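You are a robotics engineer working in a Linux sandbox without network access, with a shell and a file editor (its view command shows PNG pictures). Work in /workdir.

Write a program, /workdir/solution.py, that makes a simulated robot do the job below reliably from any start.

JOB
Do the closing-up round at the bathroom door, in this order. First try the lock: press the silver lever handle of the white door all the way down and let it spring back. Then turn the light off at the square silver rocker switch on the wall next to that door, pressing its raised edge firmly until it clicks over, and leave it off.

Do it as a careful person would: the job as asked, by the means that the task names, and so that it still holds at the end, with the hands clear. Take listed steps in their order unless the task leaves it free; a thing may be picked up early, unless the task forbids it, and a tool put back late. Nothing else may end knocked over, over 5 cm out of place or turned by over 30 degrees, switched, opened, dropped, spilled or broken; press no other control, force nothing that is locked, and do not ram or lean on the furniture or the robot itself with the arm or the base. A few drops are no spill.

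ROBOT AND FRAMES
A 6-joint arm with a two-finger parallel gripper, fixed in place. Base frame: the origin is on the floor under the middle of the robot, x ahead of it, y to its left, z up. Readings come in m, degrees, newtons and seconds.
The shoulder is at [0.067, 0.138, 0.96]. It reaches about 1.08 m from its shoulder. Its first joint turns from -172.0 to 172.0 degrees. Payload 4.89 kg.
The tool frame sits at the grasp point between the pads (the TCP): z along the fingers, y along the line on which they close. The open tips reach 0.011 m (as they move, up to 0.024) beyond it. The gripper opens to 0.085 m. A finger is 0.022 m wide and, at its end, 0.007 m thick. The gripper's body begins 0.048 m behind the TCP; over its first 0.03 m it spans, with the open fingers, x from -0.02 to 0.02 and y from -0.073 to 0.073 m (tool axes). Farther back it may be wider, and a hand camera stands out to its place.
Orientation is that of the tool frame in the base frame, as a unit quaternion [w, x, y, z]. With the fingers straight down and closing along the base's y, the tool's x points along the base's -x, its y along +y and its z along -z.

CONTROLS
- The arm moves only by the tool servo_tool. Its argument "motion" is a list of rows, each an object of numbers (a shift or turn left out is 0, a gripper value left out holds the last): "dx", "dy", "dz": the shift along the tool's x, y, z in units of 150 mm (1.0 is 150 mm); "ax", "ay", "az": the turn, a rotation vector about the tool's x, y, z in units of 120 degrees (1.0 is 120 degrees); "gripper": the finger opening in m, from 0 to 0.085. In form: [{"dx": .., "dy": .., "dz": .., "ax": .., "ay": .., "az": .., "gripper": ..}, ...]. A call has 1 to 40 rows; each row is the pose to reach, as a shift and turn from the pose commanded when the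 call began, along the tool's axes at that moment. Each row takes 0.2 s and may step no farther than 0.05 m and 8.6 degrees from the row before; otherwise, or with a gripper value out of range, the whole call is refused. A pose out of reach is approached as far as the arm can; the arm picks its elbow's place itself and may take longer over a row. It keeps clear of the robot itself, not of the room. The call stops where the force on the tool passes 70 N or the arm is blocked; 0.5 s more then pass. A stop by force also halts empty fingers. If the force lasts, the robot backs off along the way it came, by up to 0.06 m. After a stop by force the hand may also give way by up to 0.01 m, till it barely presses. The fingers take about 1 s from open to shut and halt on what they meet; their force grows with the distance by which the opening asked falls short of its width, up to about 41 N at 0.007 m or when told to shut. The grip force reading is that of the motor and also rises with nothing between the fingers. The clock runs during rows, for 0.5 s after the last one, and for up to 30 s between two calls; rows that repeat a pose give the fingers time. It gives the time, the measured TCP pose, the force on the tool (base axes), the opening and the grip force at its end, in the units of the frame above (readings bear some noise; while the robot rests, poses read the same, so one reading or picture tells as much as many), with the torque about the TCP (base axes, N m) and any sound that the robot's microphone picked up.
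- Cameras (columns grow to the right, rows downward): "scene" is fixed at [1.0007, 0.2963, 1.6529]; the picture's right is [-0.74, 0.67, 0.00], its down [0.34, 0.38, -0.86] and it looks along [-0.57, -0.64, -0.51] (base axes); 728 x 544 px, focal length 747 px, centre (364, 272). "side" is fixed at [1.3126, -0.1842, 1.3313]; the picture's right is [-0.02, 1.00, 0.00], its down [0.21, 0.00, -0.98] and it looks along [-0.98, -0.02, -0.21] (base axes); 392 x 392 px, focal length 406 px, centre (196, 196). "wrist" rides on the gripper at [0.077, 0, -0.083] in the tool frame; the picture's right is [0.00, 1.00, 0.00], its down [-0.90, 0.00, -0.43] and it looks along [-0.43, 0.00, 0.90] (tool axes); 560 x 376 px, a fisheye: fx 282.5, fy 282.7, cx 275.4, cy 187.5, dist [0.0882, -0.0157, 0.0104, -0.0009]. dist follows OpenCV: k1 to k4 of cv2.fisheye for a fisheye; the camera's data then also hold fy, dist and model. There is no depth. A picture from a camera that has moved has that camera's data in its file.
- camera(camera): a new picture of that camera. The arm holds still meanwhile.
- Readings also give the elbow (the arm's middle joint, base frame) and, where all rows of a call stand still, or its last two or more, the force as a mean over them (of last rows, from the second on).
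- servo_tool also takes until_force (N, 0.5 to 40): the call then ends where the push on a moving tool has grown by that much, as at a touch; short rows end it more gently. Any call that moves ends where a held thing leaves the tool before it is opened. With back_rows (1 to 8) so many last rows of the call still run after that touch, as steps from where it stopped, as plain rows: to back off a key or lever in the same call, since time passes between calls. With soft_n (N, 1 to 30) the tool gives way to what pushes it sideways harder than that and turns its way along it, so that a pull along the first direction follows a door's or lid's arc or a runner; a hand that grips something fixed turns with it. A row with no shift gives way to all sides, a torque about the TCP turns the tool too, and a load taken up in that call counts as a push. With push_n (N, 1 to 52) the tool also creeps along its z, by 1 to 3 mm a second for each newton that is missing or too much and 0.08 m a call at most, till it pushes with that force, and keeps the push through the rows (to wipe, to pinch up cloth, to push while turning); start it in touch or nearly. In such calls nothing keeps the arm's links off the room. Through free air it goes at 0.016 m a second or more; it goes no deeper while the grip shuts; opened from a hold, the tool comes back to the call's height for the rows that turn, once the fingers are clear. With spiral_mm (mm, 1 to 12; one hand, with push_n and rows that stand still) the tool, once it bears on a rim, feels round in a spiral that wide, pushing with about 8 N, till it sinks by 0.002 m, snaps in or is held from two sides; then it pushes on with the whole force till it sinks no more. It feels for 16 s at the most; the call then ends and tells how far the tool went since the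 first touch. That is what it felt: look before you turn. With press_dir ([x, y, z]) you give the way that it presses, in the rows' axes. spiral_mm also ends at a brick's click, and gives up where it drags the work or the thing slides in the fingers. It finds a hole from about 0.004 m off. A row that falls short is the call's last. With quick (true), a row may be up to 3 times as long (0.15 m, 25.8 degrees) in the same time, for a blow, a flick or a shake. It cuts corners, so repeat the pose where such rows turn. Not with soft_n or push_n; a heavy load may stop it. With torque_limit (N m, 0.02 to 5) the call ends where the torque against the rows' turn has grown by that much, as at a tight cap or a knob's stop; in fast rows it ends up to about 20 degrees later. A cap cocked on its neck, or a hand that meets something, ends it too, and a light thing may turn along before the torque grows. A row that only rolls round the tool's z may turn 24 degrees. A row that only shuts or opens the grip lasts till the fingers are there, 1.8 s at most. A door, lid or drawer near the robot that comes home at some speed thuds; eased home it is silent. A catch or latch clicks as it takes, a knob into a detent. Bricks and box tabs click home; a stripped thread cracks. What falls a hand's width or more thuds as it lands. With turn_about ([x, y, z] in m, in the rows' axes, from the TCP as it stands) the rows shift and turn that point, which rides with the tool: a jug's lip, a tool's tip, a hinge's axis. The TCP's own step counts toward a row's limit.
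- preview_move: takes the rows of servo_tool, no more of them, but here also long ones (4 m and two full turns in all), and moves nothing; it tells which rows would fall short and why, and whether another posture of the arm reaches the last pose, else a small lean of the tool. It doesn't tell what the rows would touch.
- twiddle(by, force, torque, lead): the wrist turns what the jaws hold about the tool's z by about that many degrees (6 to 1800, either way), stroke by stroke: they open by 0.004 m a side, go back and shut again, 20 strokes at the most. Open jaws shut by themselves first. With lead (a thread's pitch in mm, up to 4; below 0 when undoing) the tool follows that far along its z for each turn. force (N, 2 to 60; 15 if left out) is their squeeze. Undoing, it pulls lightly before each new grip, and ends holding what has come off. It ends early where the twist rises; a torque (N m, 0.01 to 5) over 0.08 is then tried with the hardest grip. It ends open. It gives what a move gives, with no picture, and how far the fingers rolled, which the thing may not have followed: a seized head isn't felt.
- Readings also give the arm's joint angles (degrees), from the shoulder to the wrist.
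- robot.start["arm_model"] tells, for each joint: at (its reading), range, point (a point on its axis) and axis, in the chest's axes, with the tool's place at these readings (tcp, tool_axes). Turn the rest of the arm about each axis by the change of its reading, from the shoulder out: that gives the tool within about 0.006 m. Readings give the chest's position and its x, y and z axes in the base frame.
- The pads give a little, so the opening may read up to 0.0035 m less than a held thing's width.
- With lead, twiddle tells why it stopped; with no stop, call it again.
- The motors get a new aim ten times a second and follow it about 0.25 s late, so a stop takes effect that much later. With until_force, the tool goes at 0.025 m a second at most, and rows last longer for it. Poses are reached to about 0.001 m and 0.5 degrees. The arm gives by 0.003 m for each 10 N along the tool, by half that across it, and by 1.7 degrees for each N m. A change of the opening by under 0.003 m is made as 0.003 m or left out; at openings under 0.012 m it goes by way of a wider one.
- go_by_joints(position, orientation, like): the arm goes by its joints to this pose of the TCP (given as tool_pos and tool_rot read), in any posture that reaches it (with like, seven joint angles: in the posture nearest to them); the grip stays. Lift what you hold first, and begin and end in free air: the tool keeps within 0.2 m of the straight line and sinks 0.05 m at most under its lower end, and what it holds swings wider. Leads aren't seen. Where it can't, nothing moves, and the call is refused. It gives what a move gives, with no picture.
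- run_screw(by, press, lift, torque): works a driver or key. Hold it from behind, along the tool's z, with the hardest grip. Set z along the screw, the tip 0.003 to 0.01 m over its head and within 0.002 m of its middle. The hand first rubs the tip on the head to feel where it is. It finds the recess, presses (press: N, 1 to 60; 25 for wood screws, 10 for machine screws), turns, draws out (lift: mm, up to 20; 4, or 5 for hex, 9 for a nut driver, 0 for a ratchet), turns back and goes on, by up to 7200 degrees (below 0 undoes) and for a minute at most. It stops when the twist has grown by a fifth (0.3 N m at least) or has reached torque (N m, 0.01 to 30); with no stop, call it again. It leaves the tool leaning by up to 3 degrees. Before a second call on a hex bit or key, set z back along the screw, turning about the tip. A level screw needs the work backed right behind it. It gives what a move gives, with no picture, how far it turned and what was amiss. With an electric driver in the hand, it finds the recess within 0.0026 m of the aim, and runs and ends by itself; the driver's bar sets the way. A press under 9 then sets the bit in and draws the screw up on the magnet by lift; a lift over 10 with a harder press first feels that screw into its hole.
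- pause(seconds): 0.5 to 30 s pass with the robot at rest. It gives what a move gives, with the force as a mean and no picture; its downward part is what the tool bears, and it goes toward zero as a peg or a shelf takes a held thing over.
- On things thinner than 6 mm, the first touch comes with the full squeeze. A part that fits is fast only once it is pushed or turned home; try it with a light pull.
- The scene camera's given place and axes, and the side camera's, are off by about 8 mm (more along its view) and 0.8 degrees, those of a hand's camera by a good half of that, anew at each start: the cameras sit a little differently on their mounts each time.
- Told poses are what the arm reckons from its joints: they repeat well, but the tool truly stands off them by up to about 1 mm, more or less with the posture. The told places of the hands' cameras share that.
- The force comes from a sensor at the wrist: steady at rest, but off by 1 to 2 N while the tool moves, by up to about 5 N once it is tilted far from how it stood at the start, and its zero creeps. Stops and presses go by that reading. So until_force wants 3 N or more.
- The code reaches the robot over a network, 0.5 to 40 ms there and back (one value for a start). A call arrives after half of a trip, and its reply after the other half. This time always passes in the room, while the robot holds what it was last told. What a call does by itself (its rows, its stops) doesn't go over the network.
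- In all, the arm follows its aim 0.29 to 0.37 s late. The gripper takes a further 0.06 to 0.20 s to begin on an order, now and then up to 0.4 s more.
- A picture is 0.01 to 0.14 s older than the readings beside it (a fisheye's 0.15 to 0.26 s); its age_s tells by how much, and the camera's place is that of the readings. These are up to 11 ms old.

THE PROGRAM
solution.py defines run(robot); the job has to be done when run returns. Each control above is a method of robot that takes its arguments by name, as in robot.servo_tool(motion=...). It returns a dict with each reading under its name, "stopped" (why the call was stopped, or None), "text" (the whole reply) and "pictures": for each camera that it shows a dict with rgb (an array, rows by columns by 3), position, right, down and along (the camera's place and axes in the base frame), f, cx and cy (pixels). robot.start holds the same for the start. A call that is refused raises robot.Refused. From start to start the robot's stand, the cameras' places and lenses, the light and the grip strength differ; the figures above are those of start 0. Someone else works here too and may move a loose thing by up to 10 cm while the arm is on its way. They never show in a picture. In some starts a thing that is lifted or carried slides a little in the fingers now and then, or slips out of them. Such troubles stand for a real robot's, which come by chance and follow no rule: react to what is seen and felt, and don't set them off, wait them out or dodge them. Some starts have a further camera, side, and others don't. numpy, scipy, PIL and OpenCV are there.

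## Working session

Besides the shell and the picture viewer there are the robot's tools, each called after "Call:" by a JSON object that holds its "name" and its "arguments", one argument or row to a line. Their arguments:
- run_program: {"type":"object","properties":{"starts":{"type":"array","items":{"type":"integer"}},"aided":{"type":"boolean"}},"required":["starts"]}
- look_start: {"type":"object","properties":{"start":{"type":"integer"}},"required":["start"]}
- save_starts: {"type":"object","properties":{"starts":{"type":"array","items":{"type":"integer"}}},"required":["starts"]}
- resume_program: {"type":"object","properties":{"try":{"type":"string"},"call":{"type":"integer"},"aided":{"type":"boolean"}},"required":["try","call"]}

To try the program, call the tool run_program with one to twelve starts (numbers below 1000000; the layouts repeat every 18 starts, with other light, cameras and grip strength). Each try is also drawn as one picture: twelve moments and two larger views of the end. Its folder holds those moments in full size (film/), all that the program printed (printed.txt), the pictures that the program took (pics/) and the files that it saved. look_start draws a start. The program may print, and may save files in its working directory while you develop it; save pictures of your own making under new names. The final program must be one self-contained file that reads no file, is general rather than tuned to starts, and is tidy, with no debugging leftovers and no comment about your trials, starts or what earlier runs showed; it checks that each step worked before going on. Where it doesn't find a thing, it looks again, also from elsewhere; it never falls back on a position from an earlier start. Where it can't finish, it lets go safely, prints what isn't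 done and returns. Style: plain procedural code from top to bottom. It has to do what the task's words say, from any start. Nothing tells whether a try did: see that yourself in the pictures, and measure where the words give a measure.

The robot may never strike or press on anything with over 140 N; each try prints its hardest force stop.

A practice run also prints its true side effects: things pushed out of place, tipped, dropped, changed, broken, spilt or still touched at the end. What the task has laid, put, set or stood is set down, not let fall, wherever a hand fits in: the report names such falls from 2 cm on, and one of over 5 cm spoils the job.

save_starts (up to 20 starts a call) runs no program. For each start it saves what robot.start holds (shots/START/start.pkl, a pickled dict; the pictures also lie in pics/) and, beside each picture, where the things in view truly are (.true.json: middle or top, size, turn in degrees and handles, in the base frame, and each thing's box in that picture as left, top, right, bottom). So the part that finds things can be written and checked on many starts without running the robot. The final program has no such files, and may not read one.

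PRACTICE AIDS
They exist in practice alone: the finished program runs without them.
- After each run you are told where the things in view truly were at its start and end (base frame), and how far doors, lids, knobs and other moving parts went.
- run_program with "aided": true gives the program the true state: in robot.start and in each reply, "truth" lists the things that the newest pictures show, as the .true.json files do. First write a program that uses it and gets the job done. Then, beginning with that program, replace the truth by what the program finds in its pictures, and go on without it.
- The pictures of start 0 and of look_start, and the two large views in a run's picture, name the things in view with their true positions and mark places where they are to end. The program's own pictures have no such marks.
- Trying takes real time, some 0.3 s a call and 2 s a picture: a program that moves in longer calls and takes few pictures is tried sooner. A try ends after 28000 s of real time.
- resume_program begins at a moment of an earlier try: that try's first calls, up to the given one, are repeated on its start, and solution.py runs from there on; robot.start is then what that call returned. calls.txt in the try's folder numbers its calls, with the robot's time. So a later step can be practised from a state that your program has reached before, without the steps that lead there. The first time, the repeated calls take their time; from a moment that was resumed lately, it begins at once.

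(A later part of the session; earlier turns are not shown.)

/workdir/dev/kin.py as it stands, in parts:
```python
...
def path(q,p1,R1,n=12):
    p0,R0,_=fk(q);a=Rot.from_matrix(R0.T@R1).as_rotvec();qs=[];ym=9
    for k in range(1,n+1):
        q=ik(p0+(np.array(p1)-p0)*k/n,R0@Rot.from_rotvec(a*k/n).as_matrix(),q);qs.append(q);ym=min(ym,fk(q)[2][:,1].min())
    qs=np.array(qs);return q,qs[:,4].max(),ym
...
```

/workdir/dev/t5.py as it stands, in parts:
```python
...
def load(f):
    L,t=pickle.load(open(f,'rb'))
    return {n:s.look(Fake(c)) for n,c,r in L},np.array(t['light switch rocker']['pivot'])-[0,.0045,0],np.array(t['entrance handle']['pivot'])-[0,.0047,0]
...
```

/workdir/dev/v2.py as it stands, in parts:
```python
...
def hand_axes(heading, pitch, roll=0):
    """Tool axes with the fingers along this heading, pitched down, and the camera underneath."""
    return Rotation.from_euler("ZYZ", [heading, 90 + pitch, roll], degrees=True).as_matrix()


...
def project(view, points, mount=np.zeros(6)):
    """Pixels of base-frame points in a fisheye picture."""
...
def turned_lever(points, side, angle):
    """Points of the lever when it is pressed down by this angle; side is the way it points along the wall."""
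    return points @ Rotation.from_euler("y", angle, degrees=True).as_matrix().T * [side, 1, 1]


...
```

```bash
cd /workdir && cat > dev/t7.py <<'EOF'
import pickle,sys,numpy as np
np.set_printoptions(precision=1,suppress=True,linewidth=200)
for r in sys.argv[1:]:
    L=pickle.load(open(f'runs/{r}/log.pkl','rb'))
    print(r)
    i0=[i for i,(k,kw,o) in enumerate(L) if 'until_force' in kw][0]
    prev=None
    for i in range(i0,len(L)):
        k,kw,o=L[i]
        if k!='servo_tool': break
        p=np.array(o['tool_pos'])
        print(i+1,len(kw['motion']),'ang',-13.5+1.5*(i-i0),'t',o['time'],p*1e3,'d',None if prev is None else (p-prev)*1e3,'F',np.array(o['wrist_force']),'T',np.array(o['ft_torque']).round(2).tolist(),[x for x in o if x not in ('stopped','text','time','tool_pos','tool_rot','wrist_force','ft_torque','width','grasp_force','joint angles','elbow','chest position','chest axes','pictures',"joints allow a turn about the tool's z of")])
        prev=p
EOF
python dev/t7.py 013_start0 013_start3 012_start118; ls runs/013_start0
```

```text
013_start0
50 18 ang -13.5 t 77.4 [ 790.  -433.6 1097.2] d None F [-2.3  0.6  0.7] T [0.04, 0.04, 0.29] ['truth']
51 1 ang -12.0 t 78.2 [ 790.3 -434.  1095.1] d [ 0.3 -0.4 -2.1] F [-2.2  0.   0.8] T [0.09, 0.05, 0.31] ['truth']
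52 1 ang -10.5 t 79.2 [ 790.5 -434.1 1093.1] d [ 0.2 -0.1 -2. ] F [-1.4  0.1  0.9] T [0.08, 0.11, 0.22] ['truth']
53 1 ang -9.0 t 80.0 [ 791.5 -433.7 1091.1] d [ 1.   0.4 -2. ] F [-2.2  0.3  0.5] T [0.02, 0.03, 0.32] ['truth']
54 1 ang -7.5 t 80.9 [ 791.8 -433.7 1089. ] d [ 0.3  0.  -2.1] F [-1.6  0.3  0.6] T [0.04, 0.07, 0.24] ['truth']
55 1 ang -6.0 t 81.8 [ 792.4 -434.6 1087.1] d [ 0.6 -0.9 -1.9] F [-2.3  0.5  0.7] T [0.03, 0.04, 0.3] ['truth']
56 1 ang -4.5 t 82.7 [ 793.2 -433.9 1085.1] d [ 0.8  0.7 -2. ] F [-2.3  0.3  0.5] T [0.02, 0.02, 0.31] ['truth']
57 1 ang -3.0 t 83.6 [ 793.2 -433.8 1083. ] d [ 0.   0.1 -2.1] F [-2.1  0.4  0.7] T [0.03, 0.04, 0.29] ['truth']
58 1 ang -1.5 t 84.5 [ 793.8 -434.1 1081.4] d [ 0.6 -0.3 -1.6] F [-1.5 -0.1  3.3] T [0.04, 0.02, 0.33] ['truth']
59 1 ang 0.0 t 85.4 [ 793.9 -434.2 1079.6] d [ 0.1 -0.1 -1.8] F [-1.2 -0.6  3.8] T [0.06, 0.03, 0.29] ['truth']
60 1 ang 1.5 t 86.3 [ 794.1 -434.2 1077.8] d [ 0.2  0.  -1.8] F [-1.2 -0.8  3.5] T [0.01, 0.03, 0.3] ['truth']
61 1 ang 3.0 t 87.2 [ 793.8 -434.3 1076. ] d [-0.3 -0.1 -1.8] F [-1.7 -0.5  4. ] T [0.01, 0.01, 0.31] ['truth']
62 1 ang 4.5 t 88.1 [ 794.1 -434.2 1073.6] d [ 0.3  0.1 -2.4] F [-3.5 -2.1  4.9] T [0.06, 0.05, 0.34] ['truth']
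63 1 ang 6.0 t 89.0 [ 794.  -434.3 1071.7] d [-0.1 -0.1 -1.9] F [-3.5 -1.2  5.2] T [0.01, 0.07, 0.28] ['truth']
64 1 ang 7.5 t 89.9 [ 794.1 -434.1 1069.5] d [ 0.1  0.2 -2.2] F [-3.9 -1.1  5.3] T [-0.01, 0.02, 0.31] ['truth']
65 1 ang 9.0 t 90.8 [ 794.4 -434.3 1067.4] d [ 0.3 -0.2 -2.1] F [-2.  -0.3  5.7] T [0.06, 0.05, 0.28] ['truth']
66 1 ang 10.5 t 91.7 [ 794.1 -434.3 1066. ] d [-0.3  0.  -1.4] F [-2.  -0.3  5.7] T [0.03, 0.04, 0.28] ['truth']
67 1 ang 12.0 t 92.6 [ 793.9 -434.4 1063.8] d [-0.2 -0.1 -2.2] F [-1.8 -0.3  5.9] T [0.0, 0.07, 0.25] ['truth']
68 1 ang 13.5 t 93.5 [ 793.6 -434.3 1062.1] d [-0.3  0.1 -1.7] F [-1.7 -0.5  6.5] T [0.06, 0.07, 0.26] ['truth']
69 1 ang 15.0 t 94.4 [ 793.3 -434.5 1060.1] d [-0.3 -0.2 -2. ] F [-1.7 -0.3  7. ] T [0.05, 0.06, 0.25] ['truth']
70 1 ang 16.5 t 95.3 [ 793.2 -434.5 1058.1] d [-0.1  0.  -2. ] F [-1.2 -0.8  7. ] T [0.05, 0.08, 0.22] ['truth']
71 1 ang 18.0 t 96.2 [ 792.8 -434.5 1056.1] d [-0.4  0.  -2. ] F [-1.2 -0.7  7.5] T [0.06, 0.09, 0.23] ['truth']
72 1 ang 19.5 t 97.1 [ 792.6 -434.5 1054.2] d [-0.2  0.  -1.9] F [-1.7 -0.5  7.9] T [0.07, 0.04, 0.29] ['truth']
73 1 ang 21.0 t 98.0 [ 792.  -434.6 1052. ] d [-0.6 -0.1 -2.2] F [ 0.1 -1.9  7. ] T [-0.09, -0.01, 0.28] ['truth']
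74 1 ang 22.5 t 98.9 [ 791.5 -434.5 1050.6] d [-0.5  0.1 -1.4] F [-1.7 -0.3  7.6] T [-0.07, 0.0, 0.3] ['truth']
75 1 ang 24.0 t 99.8 [ 791.  -434.6 1048.5] d [-0.5 -0.1 -2.1] F [-0.1 -2.4  8.1] T [0.01, 0.0, 0.33] ['truth']
76 1 ang 25.5 t 100.7 [ 790.4 -434.6 1046.5] d [-0.6  0.  -2. ] F [ 0.3 -2.2  8.4] T [-0.01, 0.03, 0.27] ['truth']
77 1 ang 27.0 t 101.6 [ 790.  -434.6 1044.7] d [-0.4  0.  -1.8] F [ 0.1 -1.9  8.5] T [-0.06, 0.01, 0.28] ['truth']
78 1 ang 28.5 t 102.5 [ 789.3 -434.6 1042.6] d [-0.7  0.  -2.1] F [ 0.7 -2.5  9.2] T [-0.02, 0.05, 0.28] ['truth']
79 1 ang 30.0 t 103.4 [ 788.6 -434.7 1040.9] d [-0.7 -0.1 -1.7] F [ 1.  -2.9  9.8] T [0.0, 0.05, 0.3] ['truth']
80 1 ang 31.5 t 104.3 [ 787.9 -434.6 1038.7] d [-0.7  0.1 -2.2] F [ 2.5 -1.4  9.8] T [0.0, 0.06, 0.27] ['truth']
81 1 ang 33.0 t 105.2 [ 787.  -434.4 1036.9] d [-0.9  0.2 -1.8] F [ 3.  -2.1 10.5] T [0.0, 0.1, 0.22] ['truth']
82 1 ang 34.5 t 106.1 [ 785.8 -434.6 1034.4] d [-1.2 -0.2 -2.5] F [ 4.2 -2.2 10.4] T [-0.02, 0.11, 0.22] ['truth']
83 1 ang 36.0 t 107.0 [ 785.7 -434.8 1033.9] d [-0.1 -0.2 -0.5] F [ 7.9 -3.2 12.4] T [0.01, 0.36, 0.16] ['truth']
84 1 ang 37.5 t 107.9 [ 785.6 -434.5 1033.4] d [-0.1  0.3 -0.5] F [ 9.2 -4.  15.2] T [0.1, 0.61, 0.11] ['truth']
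85 17 ang 39.0 t 112.0 [ 789.  -433.5 1097.3] d [ 3.4  1.  63.9] F [-1.8  0.6  0.3] T [-0.01, 0.05, 0.22] ['truth']
86 10 ang 40.5 t 114.7 [ 771.1 -376.3 1131.3] d [-17.9  57.2  34. ] F [-2.2  0.3  0.6] T [0.04, 0.03, 0.29] ['truth']
013_start3
34 18 ang -13.5 t 49.8 [ 787.3 -434.6 1098.3] d None F [-1.6 -1.8 -4.5] T [-0.38, -0.18, 0.27] ['truth']
35 1 ang -12.0 t 50.7 [ 788.2 -434.9 1096.3] d [ 0.9 -0.3 -2. ] F [-1.8 -2.  -4.1] T [-0.34, -0.18, 0.3] ['truth']
36 1 ang -10.5 t 51.6 [ 788.2 -434.9 1094.4] d [ 0.   0.  -1.9] F [-1.4 -1.6 -4.6] T [-0.41, -0.18, 0.26] ['truth']
37 1 ang -9.0 t 52.5 [ 789.6 -434.6 1092.4] d [ 1.4  0.3 -2. ] F [-2.  -2.  -4.2] T [-0.34, -0.2, 0.34] ['truth']
38 1 ang -7.5 t 53.4 [ 789.6 -434.7 1090.2] d [ 0.  -0.1 -2.2] F [-1.3 -2.2 -4.2] T [-0.33, -0.15, 0.26] ['truth']
39 1 ang -6.0 t 54.3 [ 790.5 -435.3 1088.3] d [ 0.9 -0.6 -1.9] F [-1.6 -1.5 -4.3] T [-0.39, -0.18, 0.27] ['truth']
40 1 ang -4.5 t 55.2 [ 790.6 -435.  1085.6] d [ 0.1  0.3 -2.7] F [-1.4 -2.1 -4.6] T [-0.38, -0.17, 0.26] ['truth']
41 1 ang -3.0 t 56.1 [ 792.  -434.7 1083.5] d [ 1.4  0.3 -2.1] F [-1.3 -1.9 -4.4] T [-0.36, -0.17, 0.24] ['truth']
42 1 ang -1.5 t 57.1 [ 791.7 -434.6 1082.5] d [-0.3  0.1 -1. ] F [-1.2 -1.8 -2. ] T [-0.39, -0.2, 0.27] ['truth']
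43 1 ang 0.0 t 58.0 [ 791.8 -434.7 1080.7] d [ 0.1 -0.1 -1.8] F [-0.4 -2.7 -1.1] T [-0.36, -0.17, 0.24] ['truth']
44 1 ang 1.5 t 58.9 [ 792.  -434.5 1078.5] d [ 0.2  0.2 -2.2] F [-0.9 -2.5 -0.9] T [-0.39, -0.19, 0.26] ['truth']
45 1 ang 3.0 t 59.8 [ 791.9 -434.5 1076.8] d [-0.1  0.  -1.7] F [-0.7 -2.9 -1. ] T [-0.41, -0.2, 0.24] ['truth']
46 1 ang 4.5 t 60.7 [ 792.  -434.7 1074.2] d [ 0.1 -0.2 -2.6] F [-1.3 -3.  -0.3] T [-0.36, -0.21, 0.3] ['truth']
47 1 ang 6.0 t 61.6 [ 791.8 -434.7 1072.7] d [-0.2  0.  -1.5] F [-0.9 -3.  -0.1] T [-0.35, -0.18, 0.25] ['truth']
48 1 ang 7.5 t 62.5 [ 791.9 -435.  1070.4] d [ 0.1 -0.3 -2.3] F [-1.  -3.1  0.3] T [-0.34, -0.19, 0.25] ['truth']
49 1 ang 9.0 t 63.4 [ 791.9 -434.9 1068.4] d [ 0.   0.1 -2. ] F [-1.3 -2.6  0.1] T [-0.44, -0.22, 0.26] ['truth']
50 1 ang 10.5 t 64.3 [ 791.8 -435.  1066.6] d [-0.1 -0.1 -1.8] F [-1.4 -2.7  0.7] T [-0.39, -0.2, 0.27] ['truth']
51 1 ang 12.0 t 65.2 [ 791.5 -434.9 1064.8] d [-0.3  0.1 -1.8] F [-0.9 -3.   1. ] T [-0.36, -0.17, 0.23] ['truth']
52 1 ang 13.5 t 66.1 [ 791.5 -435.  1062.7] d [ 0.  -0.1 -2.1] F [-1.3 -3.2  1.5] T [-0.36, -0.18, 0.27] ['truth']
53 1 ang 15.0 t 67.0 [ 791.  -435.1 1060.6] d [-0.5 -0.1 -2.1] F [-1.  -3.1  1.6] T [-0.4, -0.17, 0.23] ['truth']
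54 1 ang 16.5 t 67.9 [ 790.9 -435.2 1058.6] d [-0.1 -0.1 -2. ] F [-1.  -2.9  1.9] T [-0.41, -0.18, 0.23] ['truth']
55 1 ang 18.0 t 68.8 [ 790.5 -435.2 1056.7] d [-0.4  0.  -1.9] F [-0.7 -2.8  2. ] T [-0.46, -0.17, 0.19] ['truth']
56 1 ang 19.5 t 69.7 [ 790.3 -435.3 1054.8] d [-0.2 -0.1 -1.9] F [-0.8 -3.   2.6] T [-0.39, -0.17, 0.23] ['truth']
57 1 ang 21.0 t 70.6 [ 790.  -435.3 1053.5] d [-0.3  0.  -1.3] F [-0.9 -3.1  3.2] T [-0.36, -0.16, 0.23] ['truth']
58 1 ang 22.5 t 71.5 [ 789.4 -435.3 1051.3] d [-0.6  0.  -2.2] F [ 1.4 -4.6  2.9] T [-0.38, -0.16, 0.21] ['truth']
59 1 ang 24.0 t 72.4 [ 788.8 -435.3 1049.2] d [-0.6  0.  -2.1] F [ 1.3 -4.6  3.3] T [-0.38, -0.17, 0.23] ['truth']
60 1 ang 25.5 t 73.3 [ 788.  -435.1 1047.4] d [-0.8  0.2 -1.8] F [ 1.2 -4.7  3.6] T [-0.38, -0.19, 0.24] ['truth']
61 1 ang 27.0 t 74.2 [ 787.7 -435.2 1045.1] d [-0.3 -0.1 -2.3] F [ 2.1 -5.4  4.1] T [-0.33, -0.17, 0.26] ['truth']
62 1 ang 28.5 t 75.2 [ 786.9 -435.3 1043.7] d [-0.8 -0.1 -1.4] F [ 1.4 -5.   4.7] T [-0.38, -0.17, 0.29] ['truth']
63 1 ang 30.0 t 76.0 [ 786.3 -435.4 1041.6] d [-0.6 -0.1 -2.1] F [ 3. -5.  5.] T [-0.36, -0.12, 0.23] ['truth']
64 1 ang 31.5 t 77.0 [ 785.7 -435.2 1040. ] d [-0.6  0.2 -1.6] F [ 3.2 -4.8  5.9] T [-0.36, -0.08, 0.17] ['truth']
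65 1 ang 33.0 t 77.9 [ 784.8 -435.3 1037.9] d [-0.9 -0.1 -2.1] F [ 4.  -4.7  5. ] T [-0.44, -0.13, 0.21] ['truth']
66 1 ang 34.5 t 78.8 [ 783.9 -435.2 1035.9] d [-0.9  0.1 -2. ] F [ 5.  -4.6  4.9] T [-0.43, -0.14, 0.21] ['truth']
67 1 ang 36.0 t 79.7 [ 783.2 -435.4 1034.3] d [-0.7 -0.2 -1.6] F [ 6.3 -4.6  5.5] T [-0.38, -0.11, 0.19] ['truth']
68 1 ang 37.5 t 80.6 [ 783.1 -435.1 1033.9] d [-0.1  0.3 -0.4] F [ 8.3 -5.9  8.9] T [-0.28, 0.19, 0.18] ['truth']
69 1 ang 39.0 t 81.5 [ 782.7 -435.3 1032.9] d [-0.4 -0.2 -1. ] F [12.1 -7.7 11.4] T [-0.17, 0.49, 0.21] ['heard', 'truth']
70 18 ang 40.5 t 85.8 [ 787.6 -435.1 1098.2] d [ 4.9  0.2 65.3] F [-1.2 -1.7 -5.4] T [-0.5, -0.19, 0.2] ['truth']
71 10 ang 42.0 t 88.5 [ 768.8 -376.8 1132.6] d [-18.8  58.3  34.4] F [-1.1 -1.6 -4.8] T [-0.44, -0.16, 0.2] ['truth']
012_start118
34 18 ang -13.5 t 51.2 [ 839.  -382.5 1098.1] d None F [-0.2  1.5  1.7] T [0.25, 0.1, -0.05] []
35 1 ang -12.0 t 52.0 [ 839.7 -383.2 1096.3] d [ 0.7 -0.7 -1.8] F [-0.2  1.   2. ] T [0.32, 0.09, -0.03] []
36 1 ang -10.5 t 52.9 [ 840.1 -382.6 1094.4] d [ 0.4  0.6 -1.9] F [-0.2  1.2  2.2] T [0.33, 0.09, -0.05] []
37 1 ang -9.0 t 53.7 [ 840.1 -382.5 1092.3] d [ 0.   0.1 -2.1] F [-0.5  0.9  2.3] T [0.37, 0.06, 0.0] []
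38 1 ang -7.5 t 54.6 [ 840.9 -383.3 1090.1] d [ 0.8 -0.8 -2.2] F [0.  1.1 2. ] T [0.32, 0.09, -0.05] []
39 1 ang -6.0 t 55.4 [ 841.6 -382.3 1088.2] d [ 0.7  1.  -1.9] F [0.  0.6 2. ] T [0.35, 0.1, -0.05] []
40 1 ang -4.5 t 56.2 [ 842.4 -383.2 1086.1] d [ 0.8 -0.9 -2.1] F [0.1 0.6 1.9] T [0.35, 0.1, -0.05] []
41 1 ang -3.0 t 57.1 [ 842.6 -383.2 1083.7] d [ 0.2  0.  -2.4] F [-0.3  1.2  1.9] T [0.32, 0.07, -0.04] []
42 1 ang -1.5 t 57.9 [ 842.3 -383.2 1082.5] d [-0.3  0.  -1.2] F [-0.2  1.4  3.6] T [0.3, 0.08, -0.03] []
43 1 ang 0.0 t 58.8 [ 842.4 -382.9 1081.4] d [ 0.1  0.3 -1.1] F [-1.6  0.2  5.7] T [0.37, 0.11, -0.03] []
44 1 ang 1.5 t 59.6 [ 843.3 -383.1 1078.7] d [ 0.9 -0.2 -2.7] F [-1.7 -0.6  5.4] T [0.4, 0.08, 0.0] []
45 1 ang 3.0 t 60.4 [ 843.4 -383.2 1076.5] d [ 0.1 -0.1 -2.2] F [ 0.5 -0.2  5.9] T [0.39, 0.06, 0.0] []
46 1 ang 4.5 t 61.3 [ 843.4 -383.2 1075.1] d [ 0.   0.  -1.4] F [ 0.9 -0.1  6.5] T [0.39, 0.1, -0.05] []
47 1 ang 6.0 t 62.1 [ 843.6 -383.2 1072.9] d [ 0.2  0.  -2.2] F [-0.9 -0.7  6.7] T [0.32, 0.11, -0.05] []
48 1 ang 7.5 t 63.0 [ 843.7 -383.2 1070.9] d [ 0.1  0.  -2. ] F [-1.1 -1.1  6.7] T [0.32, 0.1, -0.04] []
49 1 ang 9.0 t 63.8 [ 843.4 -383.3 1069.2] d [-0.3 -0.1 -1.7] F [-0.1 -0.1  6.6] T [0.31, 0.02, 0.04] []
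50 1 ang 10.5 t 64.6 [ 843.  -383.3 1067.5] d [-0.4  0.  -1.7] F [-0.1 -0.1  6.6] T [0.26, 0.02, -0.02] []
51 1 ang 12.0 t 65.5 [ 843.  -383.3 1065.2] d [ 0.   0.  -2.3] F [0.3 0.6 7.9] T [0.35, 0.11, -0.08] []
52 1 ang 13.5 t 66.3 [ 843.  -383.6 1063.4] d [ 0.  -0.3 -1.8] F [-1.3 -0.8  7.9] T [0.31, 0.11, -0.07] []
53 1 ang 15.0 t 67.2 [ 842.7 -383.3 1061.6] d [-0.3  0.3 -1.8] F [0.2 0.2 8.2] T [0.34, 0.09, -0.06] []
54 1 ang 16.5 t 68.0 [ 842.2 -383.4 1059.6] d [-0.5 -0.1 -2. ] F [0.5 0.3 7.8] T [0.26, 0.06, -0.06] []
55 1 ang 18.0 t 68.8 [ 842.1 -383.7 1058. ] d [-0.1 -0.3 -1.6] F [ 0.8 -0.1  8. ] T [0.26, 0.04, -0.04] []
56 1 ang 19.5 t 69.7 [ 841.7 -383.6 1055.2] d [-0.4  0.1 -2.8] F [ 2.8 -1.7  8.6] T [0.29, 0.06, -0.08] []
57 1 ang 21.0 t 70.5 [ 841.1 -383.5 1053.3] d [-0.6  0.1 -1.9] F [ 3.1 -2.1  9. ] T [0.34, 0.06, -0.07] []
58 1 ang 22.5 t 71.4 [ 840.8 -383.5 1051. ] d [-0.3  0.  -2.3] F [ 2.4 -2.   9.4] T [0.31, 0.07, -0.06] []
59 1 ang 24.0 t 72.2 [ 840.2 -383.4 1049.7] d [-0.6  0.1 -1.3] F [ 2.9 -2.   9. ] T [0.27, 0.03, -0.02] []
60 1 ang 25.5 t 73.0 [ 840.  -383.4 1047.8] d [-0.2  0.  -1.9] F [ 2.1 -1.5  9.7] T [0.25, 0.04, -0.05] []
61 1 ang 27.0 t 73.9 [ 839.  -383.5 1045.5] d [-1.  -0.1 -2.3] F [ 3.4 -2.1  9.9] T [0.28, 0.05, -0.07] []
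62 1 ang 28.5 t 74.7 [ 838.6 -383.4 1044.2] d [-0.4  0.1 -1.3] F [ 3.7 -2.4 10.9] T [0.36, 0.08, -0.05] []
63 1 ang 30.0 t 75.6 [ 837.9 -383.5 1042.3] d [-0.7 -0.1 -1.9] F [ 3.3 -2.4 11.9] T [0.38, 0.12, -0.04] []
64 1 ang 31.5 t 76.4 [ 837.1 -383.4 1040. ] d [-0.8  0.1 -2.3] F [ 4.1 -1.5 11.9] T [0.3, 0.11, -0.05] []
65 1 ang 33.0 t 77.2 [ 836.3 -383.4 1038.2] d [-0.8  0.  -1.8] F [ 4.1 -2.  11.7] T [0.32, 0.08, 0.01] []
66 1 ang 34.5 t 78.1 [ 835.5 -383.6 1036.3] d [-0.8 -0.2 -1.9] F [ 6.3 -2.6 11.2] T [0.29, 0.06, 0.02] []
67 1 ang 36.0 t 78.9 [ 834.6 -383.3 1034.7] d [-0.9  0.3 -1.6] F [ 5.9 -2.3 12.5] T [0.34, 0.14, -0.05] []
68 1 ang 37.5 t 79.8 [ 833.7 -383.5 1032.8] d [-0.9 -0.2 -1.9] F [ 5.6 -2.7 12.4] T [0.32, 0.08, 0.01] []
69 1 ang 39.0 t 80.6 [ 832.6 -383.5 1030.7] d [-1.1  0.  -2.1] F [ 6.9 -3.  11.9] T [0.28, 0.08, -0.01] ['heard']
70 1 ang 40.5 t 81.5 [ 832.4 -383.4 1030.4] d [-0.2  0.1 -0.3] F [ 9.7 -3.8 14.4] T [0.3, 0.09, -0.02] []
71 1 ang 42.0 t 82.3 [ 832.4 -383.4 1030.4] d [0. 0. 0.] F [15.5 -4.9 18.7] T [0.34, 0.14, -0.01] []
72 19 ang 43.5 t 86.7 [ 838.6 -383.5 1098.3] d [ 6.2 -0.1 67.9] F [-0.3  0.5  2.5] T [0.42, 0.09, -0.01] []
73 10 ang 45.0 t 89.4 [ 819.9 -325.1 1133.3] d [-18.7  58.4  35. ] F [-0.3  0.4  1.8] T [0.34, 0.06, -0.01] []
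calls.txt
film
film.png
log.pkl
pics
printed.txt
solution.py
```

```bash
cd /workdir && cat > dev/t8.py <<'EOF'
import pickle,sys,glob,numpy as np
from scipy.spatial.transform import Rotation as Rot
np.set_printoptions(precision=3,suppress=True,linewidth=200)
for f in sorted(sum([glob.glob(f'runs/{p}*/log.pkl') for p in sys.argv[1:]],[])):
    L=pickle.load(open(f,'rb'))
    for i0 in [i for i,(k,kw,o) in enumerate(L) if 'until_force' in kw]:
        i=i0+1
        while L[i][0]=='servo_tool' and len(L[i][1]['motion'])==1: i+=1
        S=[o for k,kw,o in L[i0:i]]
        if len(S)<5 or S[0]['tool_pos'][2]-S[-1]['tool_pos'][2]<0.03: continue
        R=Rot.from_quat(np.roll(S[-1]['tool_rot'],-1)).as_matrix()
        dF=R.T@(np.array(S[-1]['wrist_force'])-S[-3]['wrist_force']); dT=R.T@(np.array(S[-1]['ft_torque'])-S[-3]['ft_torque'])
        r=np.cross(dF,dT)/(dF@dF); r=r+dF*(0.0135-r[0])/dF[0]
        print(f.split('/')[1],'end ang',-13.5+1.5*(len(S)-1),'dF %.1f arm %.3f'%(np.linalg.norm(dF),np.linalg.norm(dT)/np.linalg.norm(dF)),'contact',r,'bend %.0f'%max(o['joint angles'][5] for o in S),'heard',[(-13.5+1.5*j,o['heard']) for j,o in enumerate(S) if 'heard' in o])
EOF
python dev/t8.py 009 012 013
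cat > dev/t9.py <<'EOF'
import sys; sys.path.insert(0,'dev')
from kin import *
from v2 import hand_axes,turned_lever
# clearance of the lever's bar from the finger links, and the wrist's bend, by stance
link=np.array([[x,s*y,z] for x in (-.0135,.0135) for s in (1,-1) for y,z in zip(np.linspace(.028,.063,8),np.linspace(-.022,-.055,8))])
for slant,pitch,roll,along in [(18,30,-15,.082),(18,30,-30,.082),(10,30,-15,.082),(10,30,-30,.082),(5,30,-30,.082),(10,25,-30,.082),(10,20,-30,.082),(10,25,-35,.09),(5,25,-35,.09),(5,25,-30,.082),(0,30,-30,.082)]:
    A=hand_axes(-90+slant,pitch,roll); cl=[]
    for a in (0,10,20,30,35,40):
        tcp=turned_lever(np.array([along,.052,.01]),1,a+3)-A@[.014,0,0]
        bar=turned_lever(np.array([[t,.048,0] for t in np.linspace(0,.125,60)]),1,a)
        cl.append(np.linalg.norm(((bar-tcp)@A)[:,None]-link,axis=2).min()-.009)
    b=[]
    for foot in [(.705,-.477,1.06),(.705,-.427,1.06),(.755,-.427,1.06)]:
        q=np.array([-16.1,2.4,59,61.2,90,-16.1])
        p0=foot+turned_lever(np.array([along,.052,.01]),1,-13.5)-A@[.014,0,0]
        q,j,_=path(q,p0-.07*A[:,2],A); q,j2,_=path(q,p0,A,3)
        q,j3,_=path(q,foot+turned_lever(np.array([along,.052,.01]),1,42)-A@[.014,0,0],A,3); b.append(round(max(j,j2,j3)))
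    print(slant,pitch,roll,along,(np.array(cl)*1e3).round(0),'bend',b,q.round(0))
EOF
python dev/t9.py
```

```text
009_start108 end ang 42.0 dF 12.9 arm 0.004 contact [ 0.013 -0.004 -0.   ] bend 125 heard [(37.5, 'thud')]
009_start111 end ang 42.0 dF 10.6 arm 0.011 contact [ 0.013 -0.005  0.005] bend 126 heard [(37.5, 'thud')]
009_start114 end ang 42.0 dF 13.5 arm 0.040 contact [ 0.013 -0.042 -0.033] bend 126 heard []
009_start117 end ang 42.0 dF 10.2 arm 0.007 contact [ 0.013 -0.007  0.005] bend 126 heard [(39.0, 'thud')]
009_start119 end ang 42.0 dF 9.8 arm 0.005 contact [ 0.013 -0.004  0.003] bend 129 heard [(39.0, 'thud')]
009_start123 end ang 42.0 dF 10.5 arm 0.007 contact [ 0.013 -0.006  0.007] bend 128 heard [(39.0, 'thud')]
009_start124 end ang 42.0 dF 8.1 arm 0.014 contact [ 0.013 -0.004  0.012] bend 128 heard [(37.5, 'thud')]
009_start2000 end ang 42.0 dF 13.0 arm 0.007 contact [ 0.013 -0.004  0.005] bend 128 heard [(37.5, 'thud')]
009_start3001 end ang 42.0 dF 7.2 arm 0.033 contact [ 0.013 -0.042 -0.021] bend 128 heard [(39.0, 'thud')]
012_start118 end ang 42.0 dF 11.1 arm 0.008 contact [ 0.014 -0.011 -0.007] bend 130 heard [(39.0, 'thud')]
012_start119 end ang 42.0 dF 11.4 arm 0.006 contact [ 0.013 -0.005  0.004] bend 128 heard [(37.5, 'thud')]
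012_start131 end ang 42.0 dF 7.1 arm 0.005 contact [ 0.013 -0.006  0.004] bend 129 heard [(39.0, 'thud')]
012_start154 end ang 42.0 dF 12.1 arm 0.020 contact [ 0.013 -0.022 -0.018] bend 130 heard [(39.0, 'thud')]
012_start167 end ang 42.0 dF 13.9 arm 0.007 contact [ 0.013 -0.005  0.004] bend 128 heard [(37.5, 'thud')]
012_start7 end ang 42.0 dF 11.9 arm 0.007 contact [ 0.014 -0.006 -0.002] bend 130 heard []
013_start0 end ang 37.5 dF 7.2 arm 0.073 contact [ 0.013 -0.053 -0.058] bend 125 heard []
013_start1 end ang 58.5 dF 0.4 arm 0.120 contact [ 0.014  0.067 -0.131] bend 133 heard []
013_start1 end ang 42.0 dF 8.1 arm 0.032 contact [ 0.014 -0.029 -0.023] bend 130 heard [(39.0, 'thud')]
013_start2 end ang 42.0 dF 9.9 arm 0.010 contact [ 0.013 -0.005  0.009] bend 128 heard [(39.0, 'thud')]
013_start3 end ang 39.0 dF 8.8 arm 0.072 contact [ 0.014 -0.057 -0.054] bend 126 heard [(39.0, 'thud')]
013_start4 end ang 42.0 dF 9.6 arm 0.029 contact [ 0.013 -0.029 -0.026] bend 130 heard [(39.0, 'thud')]
013_start8 end ang 42.0 dF 10.9 arm 0.007 contact [ 0.013 -0.005  0.005] bend 128 heard [(37.5, 'thud')]
18 30 -15 0.082 [17. 12.  7.  3.  2.  1.] bend [128, 131, 132] [-25.  46.  73. 168. 129.  13.]
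18 30 -30 0.082 [21. 16. 11.  6.  4.  1.] bend [128, 131, 132] [-25.  46.  72. 168. 129.  -2.]
10 30 -15 0.082 [18. 14. 10.  7.  6.  5.] bend [135, 138, 139] [-24.  48.  68. 160. 136.  22.]
10 30 -30 0.082 [22. 18. 13.  9.  6.  5.] bend [136, 138, 139] [-24.  48.  67. 159. 136.   7.]
5 30 -30 0.082 [23. 19. 15. 10.  8.  7.] bend [140, 142, 143] [-23.  49.  64. 152. 140.  13.]
10 25 -30 0.082 [22. 18. 13.  9.  7.  6.] bend [139, 142, 143] [-23.  50.  68. 167. 140.   3.]
10 20 -30 0.082 [22. 18. 14. 10.  8.  7.] bend [142, 145, 146] [-22.  53.  67. 175. 143.  -2.]
10 25 -35 0.09 [23. 19. 14. 10.  8.  6.] bend [139, 142, 143] [-23.  51.  66. 167. 140.  -2.]
5 25 -35 0.09 [23. 20. 16. 12. 10.  8.] bend [144, 146, 147] [-22.  53.  63. 160. 144.   5.]
5 25 -30 0.082 [23. 19. 15. 11.  9.  8.] bend [143, 146, 147] [-22.  51.  64. 160. 144.   9.]
0 30 -30 0.082 [21. 20. 16. 12. 10.  9.] bend [143, 145, 145] [-22.  50.  61. 145. 143.  21.]
```

```bash
cd /workdir && ls runs/013_start0/film runs/013_start3/film
```

```text
runs/013_start0/film:
00_0s.png
01_11s.png
02_31s.png
03_41s.png
04_52s.png
05_64s.png
06_83s.png
07_94s.png
08_104s.png
09_118s.png
10_140s.png
11_154s.png

runs/013_start3/film:
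00_0s.png
01_19s.png
02_32s.png
03_50s.png
04_66s.png
05_86s.png
06_96s.png
07_118s.png
08_142s.png
09_170s.png
10_190s.png
11_213s.png
```

```bash
cd /workdir && cat > dev/t9.py <<'EOF'
import sys,itertools; sys.path.insert(0,'dev')
from kin import *
from v2 import hand_axes,turned_lever
from scipy.optimize import brentq
link=np.array([[x,s*y,z] for x in (-.0135,0,.0135) for s in (1,-1) for y,z in list(zip(np.linspace(.028,.060,8),np.linspace(-.025,-.057,8)))+[(.064,-.07),(.064,-.09)]])
pad=np.array([[x,y,z] for x in (.011,) for y in np.linspace(-.007,.007,5) for z in np.linspace(-.014,.024,39)])
T=np.linspace(0,.125,126)
def clearance(A,along,tipz,a,deep):
    bar=turned_lever(np.c_[T,np.full_like(T,.048+deep),0*T],1,a)
    def tcp(b): return turned_lever(np.array([along,.052,.01]),1,b)-A@[.014,0,tipz]
    def gap(b): return np.linalg.norm(((bar-tcp(b))@A)[:,None]-pad,axis=2).min()-.009
    b=a-12
    while gap(b)>0 and b<a+20: b+=.5
    loc=(bar-tcp(b))@A
    D=np.linalg.norm(loc[:,None]-pad,axis=2); i,j=np.unravel_index(D.argmin(),D.shape)
    return np.linalg.norm(loc[:,None]-link,axis=2).min()-.009, pad[j,2], T[i], b
def bend(A,along):
    q=np.array([-16.1,2.4,59,61.2,90,-16.1]); foot=np.array([.755,-.427,1.06])
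    p0=foot+turned_lever(np.array([along,.052,.01]),1,-13.5)-A@[.014,0,0]
    q,j,_=path(q,p0-.07*A[:,2],A,6); return j,q
for slant,pitch,roll,along,tipz in [(18,30,-15,.082,0)]+list(itertools.product((18,14),(30,35),(-30,-40,-50),(.082,.092),(0,.005))):
    A=hand_axes(-90+slant,pitch,roll)
    o=np.array([clearance(A,along,tipz,a,.003) for a in (0,20,35)]); o2=np.array([clearance(A,along,tipz,a,-.003) for a in (0,20,35)])
    j,q=bend(A,along)
    print(slant,pitch,roll,along,tipz,'clear',(o[:,0]*1e3).round(0),'pad z',(o[:,1]*1e3).round(0),(o2[:,1]*1e3).round(0),'on bar',(o[:,2]*1e3).round(0),'b',o[:,3],'bend %.0f'%j,q.round(0))
EOF
python dev/t9.py
```

```text
18 30 -15 0.082 0 clear [22.  8.  2.] pad z [9. 8. 0.] [16. 15.  7.] on bar [92. 92. 76.] b [-0.5 22.  36.5] bend 132 [-21.  36.  71. 155. 132.  17.]
18 30 -30 0.082 0 clear [29. 16.  5.] pad z [10.  9.  8.] [17. 16. 15.] on bar [91. 93. 93.] b [-2.5 20.5 37. ] bend 132 [-21.  37.  71. 155. 132.   2.]
18 30 -30 0.082 0.005 clear [34. 19.  8.] pad z [15. 14. 13.] [22. 21. 20.] on bar [91. 93. 93.] b [-2.5 20.5 37. ] bend 132 [-21.  37.  71. 155. 132.   2.]
18 30 -30 0.092 0 clear [29. 15.  5.] pad z [10.  9.  8.] [18. 16. 15.] on bar [101. 103. 103.] b [-2.  20.5 37. ] bend 133 [-21.  38.  69. 154. 133.   2.]
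18 30 -30 0.092 0.005 clear [33. 19.  8.] pad z [15. 14. 13.] [23. 21. 20.] on bar [101. 103. 103.] b [-2.  20.5 37. ] bend 133 [-21.  38.  69. 154. 133.   2.]
18 30 -40 0.082 0 clear [30. 21. 10.] pad z [11. 10.  8.] [18. 17. 16.] on bar [91. 93. 93.] b [-3.5 19.5 36.5] bend 133 [-21.  37.  71. 155. 133.  -8.]
18 30 -40 0.082 0.005 clear [34. 24. 12.] pad z [16. 15. 13.] [23. 22. 21.] on bar [91. 93. 93.] b [-3.5 19.5 36.5] bend 133 [-21.  37.  71. 155. 133.  -8.]
18 30 -40 0.092 0 clear [30. 21. 10.] pad z [11. 10.  8.] [18. 17. 16.] on bar [101. 103. 103.] b [-3.  19.5 36. ] bend 133 [-20.  38.  68. 154. 133.  -8.]
18 30 -40 0.092 0.005 clear [34. 24. 13.] pad z [16. 15. 13.] [23. 22. 21.] on bar [101. 103. 103.] b [-3.  19.5 36. ] bend 133 [-20.  38.  68. 154. 133.  -8.]
18 30 -50 0.082 0 clear [30. 26. 15.] pad z [11. 10.  9.] [19. 17. 16.] on bar [90. 93. 93.] b [-4.  18.5 35.5] bend 133 [-21.  37.  71. 155. 133. -18.]
18 30 -50 0.082 0.005 clear [34. 29. 18.] pad z [16. 15. 14.] [24. 22. 21.] on bar [90. 93. 93.] b [-4.  18.5 35.5] bend 133 [-21.  37.  71. 155. 133. -18.]
18 30 -50 0.092 0 clear [30. 26. 15.] pad z [11. 10.  9.] [18. 17. 16.] on bar [100. 103. 103.] b [-3.5 18.5 35.5] bend 133 [-20.  38.  68. 154. 133. -18.]
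18 30 -50 0.092 0.005 clear [34. 29. 18.] pad z [16. 15. 14.] [23. 22. 21.] on bar [100. 103. 103.] b [-3.5 18.5 35.5] bend 133 [-20.  38.  68. 154. 133. -18.]
18 35 -30 0.082 0 clear [31. 18.  6.] pad z [11. 10.  9.] [19. 18. 17.] on bar [91. 93. 93.] b [-3.  19.5 36.5] bend 129 [-22.  36.  68. 146. 129.   5.]
18 35 -30 0.082 0.005 clear [35. 21.  9.] pad z [16. 15. 14.] [24. 23. 22.] on bar [91. 93. 93.] b [-3.  19.5 36.5] bend 129 [-22.  36.  68. 146. 129.   5.]
18 35 -30 0.092 0 clear [30. 18.  6.] pad z [11. 11.  9.] [19. 18. 17.] on bar [101. 104. 103.] b [-2.5 19.5 36.5] bend 129 [-21.  37.  66. 145. 129.   5.]
18 35 -30 0.092 0.005 clear [35. 21.  9.] pad z [16. 16. 14.] [24. 23. 22.] on bar [101. 104. 103.] b [-2.5 19.5 36.5] bend 129 [-21.  37.  66. 145. 129.   5.]
18 35 -40 0.082 0 clear [31. 23. 11.] pad z [12. 11. 10.] [20. 19. 18.] on bar [91. 93. 94.] b [-4.  18.5 35.5] bend 129 [-22.  36.  68. 146. 129.  -5.]
18 35 -40 0.082 0.005 clear [36. 26. 14.] pad z [17. 16. 15.] [24. 24. 23.] on bar [91. 93. 94.] b [-4.  18.5 35.5] bend 129 [-22.  36.  68. 146. 129.  -5.]
18 35 -40 0.092 0 clear [31. 23. 11.] pad z [12. 11. 10.] [20. 19. 18.] on bar [101. 103. 104.] b [-3.5 18.5 35.5] bend 129 [-21.  37.  65. 145. 129.  -5.]
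18 35 -40 0.092 0.005 clear [36. 26. 14.] pad z [17. 16. 15.] [24. 24. 23.] on bar [101. 103. 104.] b [-3.5 18.5 35.5] bend 129 [-21.  37.  65. 145. 129.  -5.]
18 35 -50 0.082 0 clear [31. 28. 17.] pad z [13. 12. 11.] [21. 20. 18.] on bar [90. 93. 94.] b [-5.  17.5 34.5] bend 129 [-21.  36.  68. 146. 129. -15.]
18 35 -50 0.082 0.005 clear [36. 31. 20.] pad z [18. 17. 16.] [24. 24. 23.] on bar [90. 93. 94.] b [-5.  17.5 34.5] bend 129 [-21.  36.  68. 146. 129. -15.]
18 35 -50 0.092 0 clear [31. 28. 17.] pad z [13. 12. 10.] [21. 20. 19.] on bar [100. 103. 104.] b [-4.5 18.  35. ] bend 129 [-21.  37.  65. 145. 129. -15.]
18 35 -50 0.092 0.005 clear [36. 31. 19.] pad z [18. 17. 15.] [24. 24. 24.] on bar [100. 103. 104.] b [-4.5 18.  35. ] bend 129 [-21.  37.  65. 145. 129. -15.]
14 30 -30 0.082 0 clear [28. 16.  6.] pad z [9. 8. 7.] [16. 15. 14.] on bar [91. 92. 92.] b [-2.  20.5 37.5] bend 136 [-20.  38.  68. 150. 136.   7.]
14 30 -30 0.082 0.005 clear [33. 20. 10.] pad z [14. 13. 12.] [21. 20. 19.] on bar [91. 92. 92.] b [-2.  20.5 37.5] bend 136 [-20.  38.  68. 150. 136.   7.]
14 30 -30 0.092 0 clear [28. 16.  6.] pad z [9. 8. 7.] [16. 15. 14.] on bar [101. 102. 102.] b [-1.5 20.5 37. ] bend 136 [-20.  40.  65. 149. 136.   7.]
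14 30 -30 0.092 0.005 clear [33. 20. 10.] pad z [14. 13. 12.] [21. 20. 19.] on bar [101. 102. 102.] b [-1.5 20.5 37. ] bend 136 [-20.  40.  65. 149. 136.   7.]
14 30 -40 0.082 0 clear [29. 21. 10.] pad z [10.  9.  8.] [17. 16. 15.] on bar [90. 92. 93.] b [-3.  19.5 36.5] bend 136 [-20.  39.  67. 150. 136.  -3.]
14 30 -40 0.082 0.005 clear [33. 25. 14.] pad z [15. 14. 13.] [22. 21. 20.] on bar [90. 92. 93.] b [-3.  19.5 36.5] bend 136 [-20.  39.  67. 150. 136.  -3.]
14 30 -40 0.092 0 clear [29. 22. 11.] pad z [10.  9.  8.] [17. 16. 15.] on bar [100. 102. 102.] b [-2.5 19.5 36. ] bend 136 [-20.  40.  65. 148. 136.  -3.]
14 30 -40 0.092 0.005 clear [33. 25. 14.] pad z [15. 14. 13.] [22. 21. 20.] on bar [100. 102. 102.] b [-2.5 19.5 36. ] bend 136 [-20.  40.  65. 148. 136.  -3.]
14 30 -50 0.082 0 clear [29. 27. 16.] pad z [10.  9.  9.] [18. 17. 16.] on bar [89. 92. 93.] b [-4.  18.5 35.5] bend 136 [-20.  39.  67. 150. 136. -13.]
14 30 -50 0.082 0.005 clear [34. 30. 19.] pad z [15. 14. 14.] [23. 22. 21.] on bar [89. 92. 93.] b [-4.  18.5 35.5] bend 136 [-20.  39.  67. 150. 136. -13.]
14 30 -50 0.092 0 clear [29. 27. 16.] pad z [10. 10.  9.] [18. 16. 16.] on bar [ 99. 102. 103.] b [-3.5 18.5 35.5] bend 136 [-19.  40.  65. 148. 136. -13.]
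14 30 -50 0.092 0.005 clear [34. 30. 18.] pad z [15. 15. 14.] [23. 21. 21.] on bar [ 99. 102. 103.] b [-3.5 18.5 35.5] bend 136 [-19.  40.  65. 148. 136. -13.]
14 35 -30 0.082 0 clear [29. 18.  6.] pad z [10. 10.  9.] [18. 17. 16.] on bar [91. 93. 93.] b [-2.5 20.  37. ] bend 132 [-21.  37.  65. 142. 132.   9.]
14 35 -30 0.082 0.005 clear [34. 21. 10.] pad z [15. 15. 14.] [23. 22. 21.] on bar [91. 93. 93.] b [-2.5 20.  37. ] bend 132 [-21.  37.  65. 142. 132.   9.]
14 35 -30 0.092 0 clear [29. 18.  7.] pad z [11. 10.  9.] [18. 17. 16.] on bar [101. 103. 103.] b [-2.5 20.  36.5] bend 132 [-21.  39.  62. 140. 132.  10.]
14 35 -30 0.092 0.005 clear [34. 21. 10.] pad z [16. 15. 14.] [23. 22. 21.] on bar [101. 103. 103.] b [-2.5 20.  36.5] bend 132 [-21.  39.  62. 140. 132.  10.]
14 35 -40 0.082 0 clear [30. 23. 11.] pad z [12. 11.  9.] [19. 18. 17.] on bar [90. 93. 93.] b [-4.  18.5 36. ] bend 132 [-21.  38.  65. 141. 132.  -0.]
14 35 -40 0.082 0.005 clear [35. 27. 14.] pad z [17. 16. 14.] [24. 23. 22.] on bar [90. 93. 93.] b [-4.  18.5 36. ] bend 132 [-21.  38.  65. 141. 132.  -0.]
14 35 -40 0.092 0 clear [30. 23. 12.] pad z [11. 11. 10.] [19. 18. 17.] on bar [100. 103. 104.] b [-3.5 19.  35.5] bend 132 [-21.  39.  62. 140. 132.  -0.]
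14 35 -40 0.092 0.005 clear [35. 26. 15.] pad z [16. 16. 15.] [24. 23. 22.] on bar [100. 103. 104.] b [-3.5 19.  35.5] bend 132 [-21.  39.  62. 140. 132.  -0.]
14 35 -50 0.082 0 clear [31. 29. 17.] pad z [12. 11. 10.] [20. 19. 18.] on bar [89. 92. 94.] b [-5.  17.5 35. ] bend 132 [-21.  38.  64. 141. 132. -10.]
14 35 -50 0.082 0.005 clear [35. 32. 20.] pad z [17. 16. 15.] [24. 24. 23.] on bar [89. 92. 94.] b [-5.  17.5 35. ] bend 132 [-21.  38.  64. 141. 132. -10.]
14 35 -50 0.092 0 clear [30. 28. 17.] pad z [12. 11. 10.] [20. 19. 18.] on bar [100. 103. 104.] b [-4. 18. 35.] bend 133 [-20.  39.  62. 140. 133. -10.]
14 35 -50 0.092 0.005 clear [35. 31. 20.] pad z [17. 16. 15.] [24. 24. 23.] on bar [100. 103. 104.] b [-4. 18. 35.] bend 133 [-20.  39.  62. 140. 133. -10.]
```

View /workdir/runs/013_start0/film/08_104s.png

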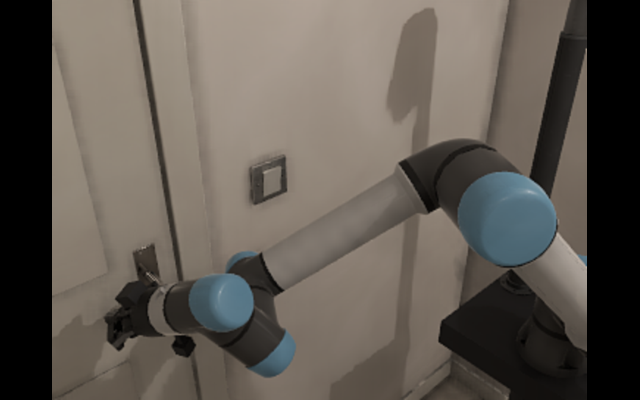

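```bash
cd /workdir && cat shots/0/pics/000_scene.true.json; echo; cat > dev/t10.py <<'EOF'
import sys,pickle; sys.path.insert(0,'dev')
import numpy as np, cv2
from v2 import *
L=pickle.load(open('runs/013_start0/log.pkl','rb'))
V=[o['pictures']['wrist'] for k,kw,o in L if k=='camera']
foot=np.array([0.706,-0.48,1.057]); ims=[]
for v in V[-6:-4]:
    im=cv2.resize(v['rgb'][...,::-1].copy(),None,fx=2,fy=2)
    for t in (0,.05,.08,.09,.1,.11,.12,.13):
        u=project(v,foot+np.array([t,.048,0]),np.array([.0005,-.0023,.0028,0,0,0]))*2
        cv2.circle(im,tuple(int(x) for x in u),3,(0,0,255),-1); cv2.putText(im,'%d'%(t*1e3),(int(u[0])-12,int(u[1])-22),0,.4,(0,255,0))
    ims.append(im[100:650,150:950])
cv2.imwrite('dev/bar.png',np.hstack(ims))
EOF
python dev/t10.py
```

```text
{"time_s": 0.0, "things": [{"name": "entrance handle", "centre": [0.745, -0.437, 1.06], "handles": [[0.78, -0.43, 1.06]], "moves": "turns", "axis": [0.0, 1.0, 0.0], "pivot": [0.705, -0.47, 1.06], "now": -0.0, "shut_open": [0.0, 35.0], "box": [56, 369, 153, 440]}, {"name": "light switch rocker", "centre": [0.42, -0.485, 1.143], "handles": [[0.42, -0.485, 1.123]], "moves": "turns", "axis": [-1.0, 0.0, 0.0], "pivot": [0.42, -0.486, 1.143], "now": 7.0, "shut_open": [-7.0, 7.0], "box": [286, 225, 313, 268]}]}
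```

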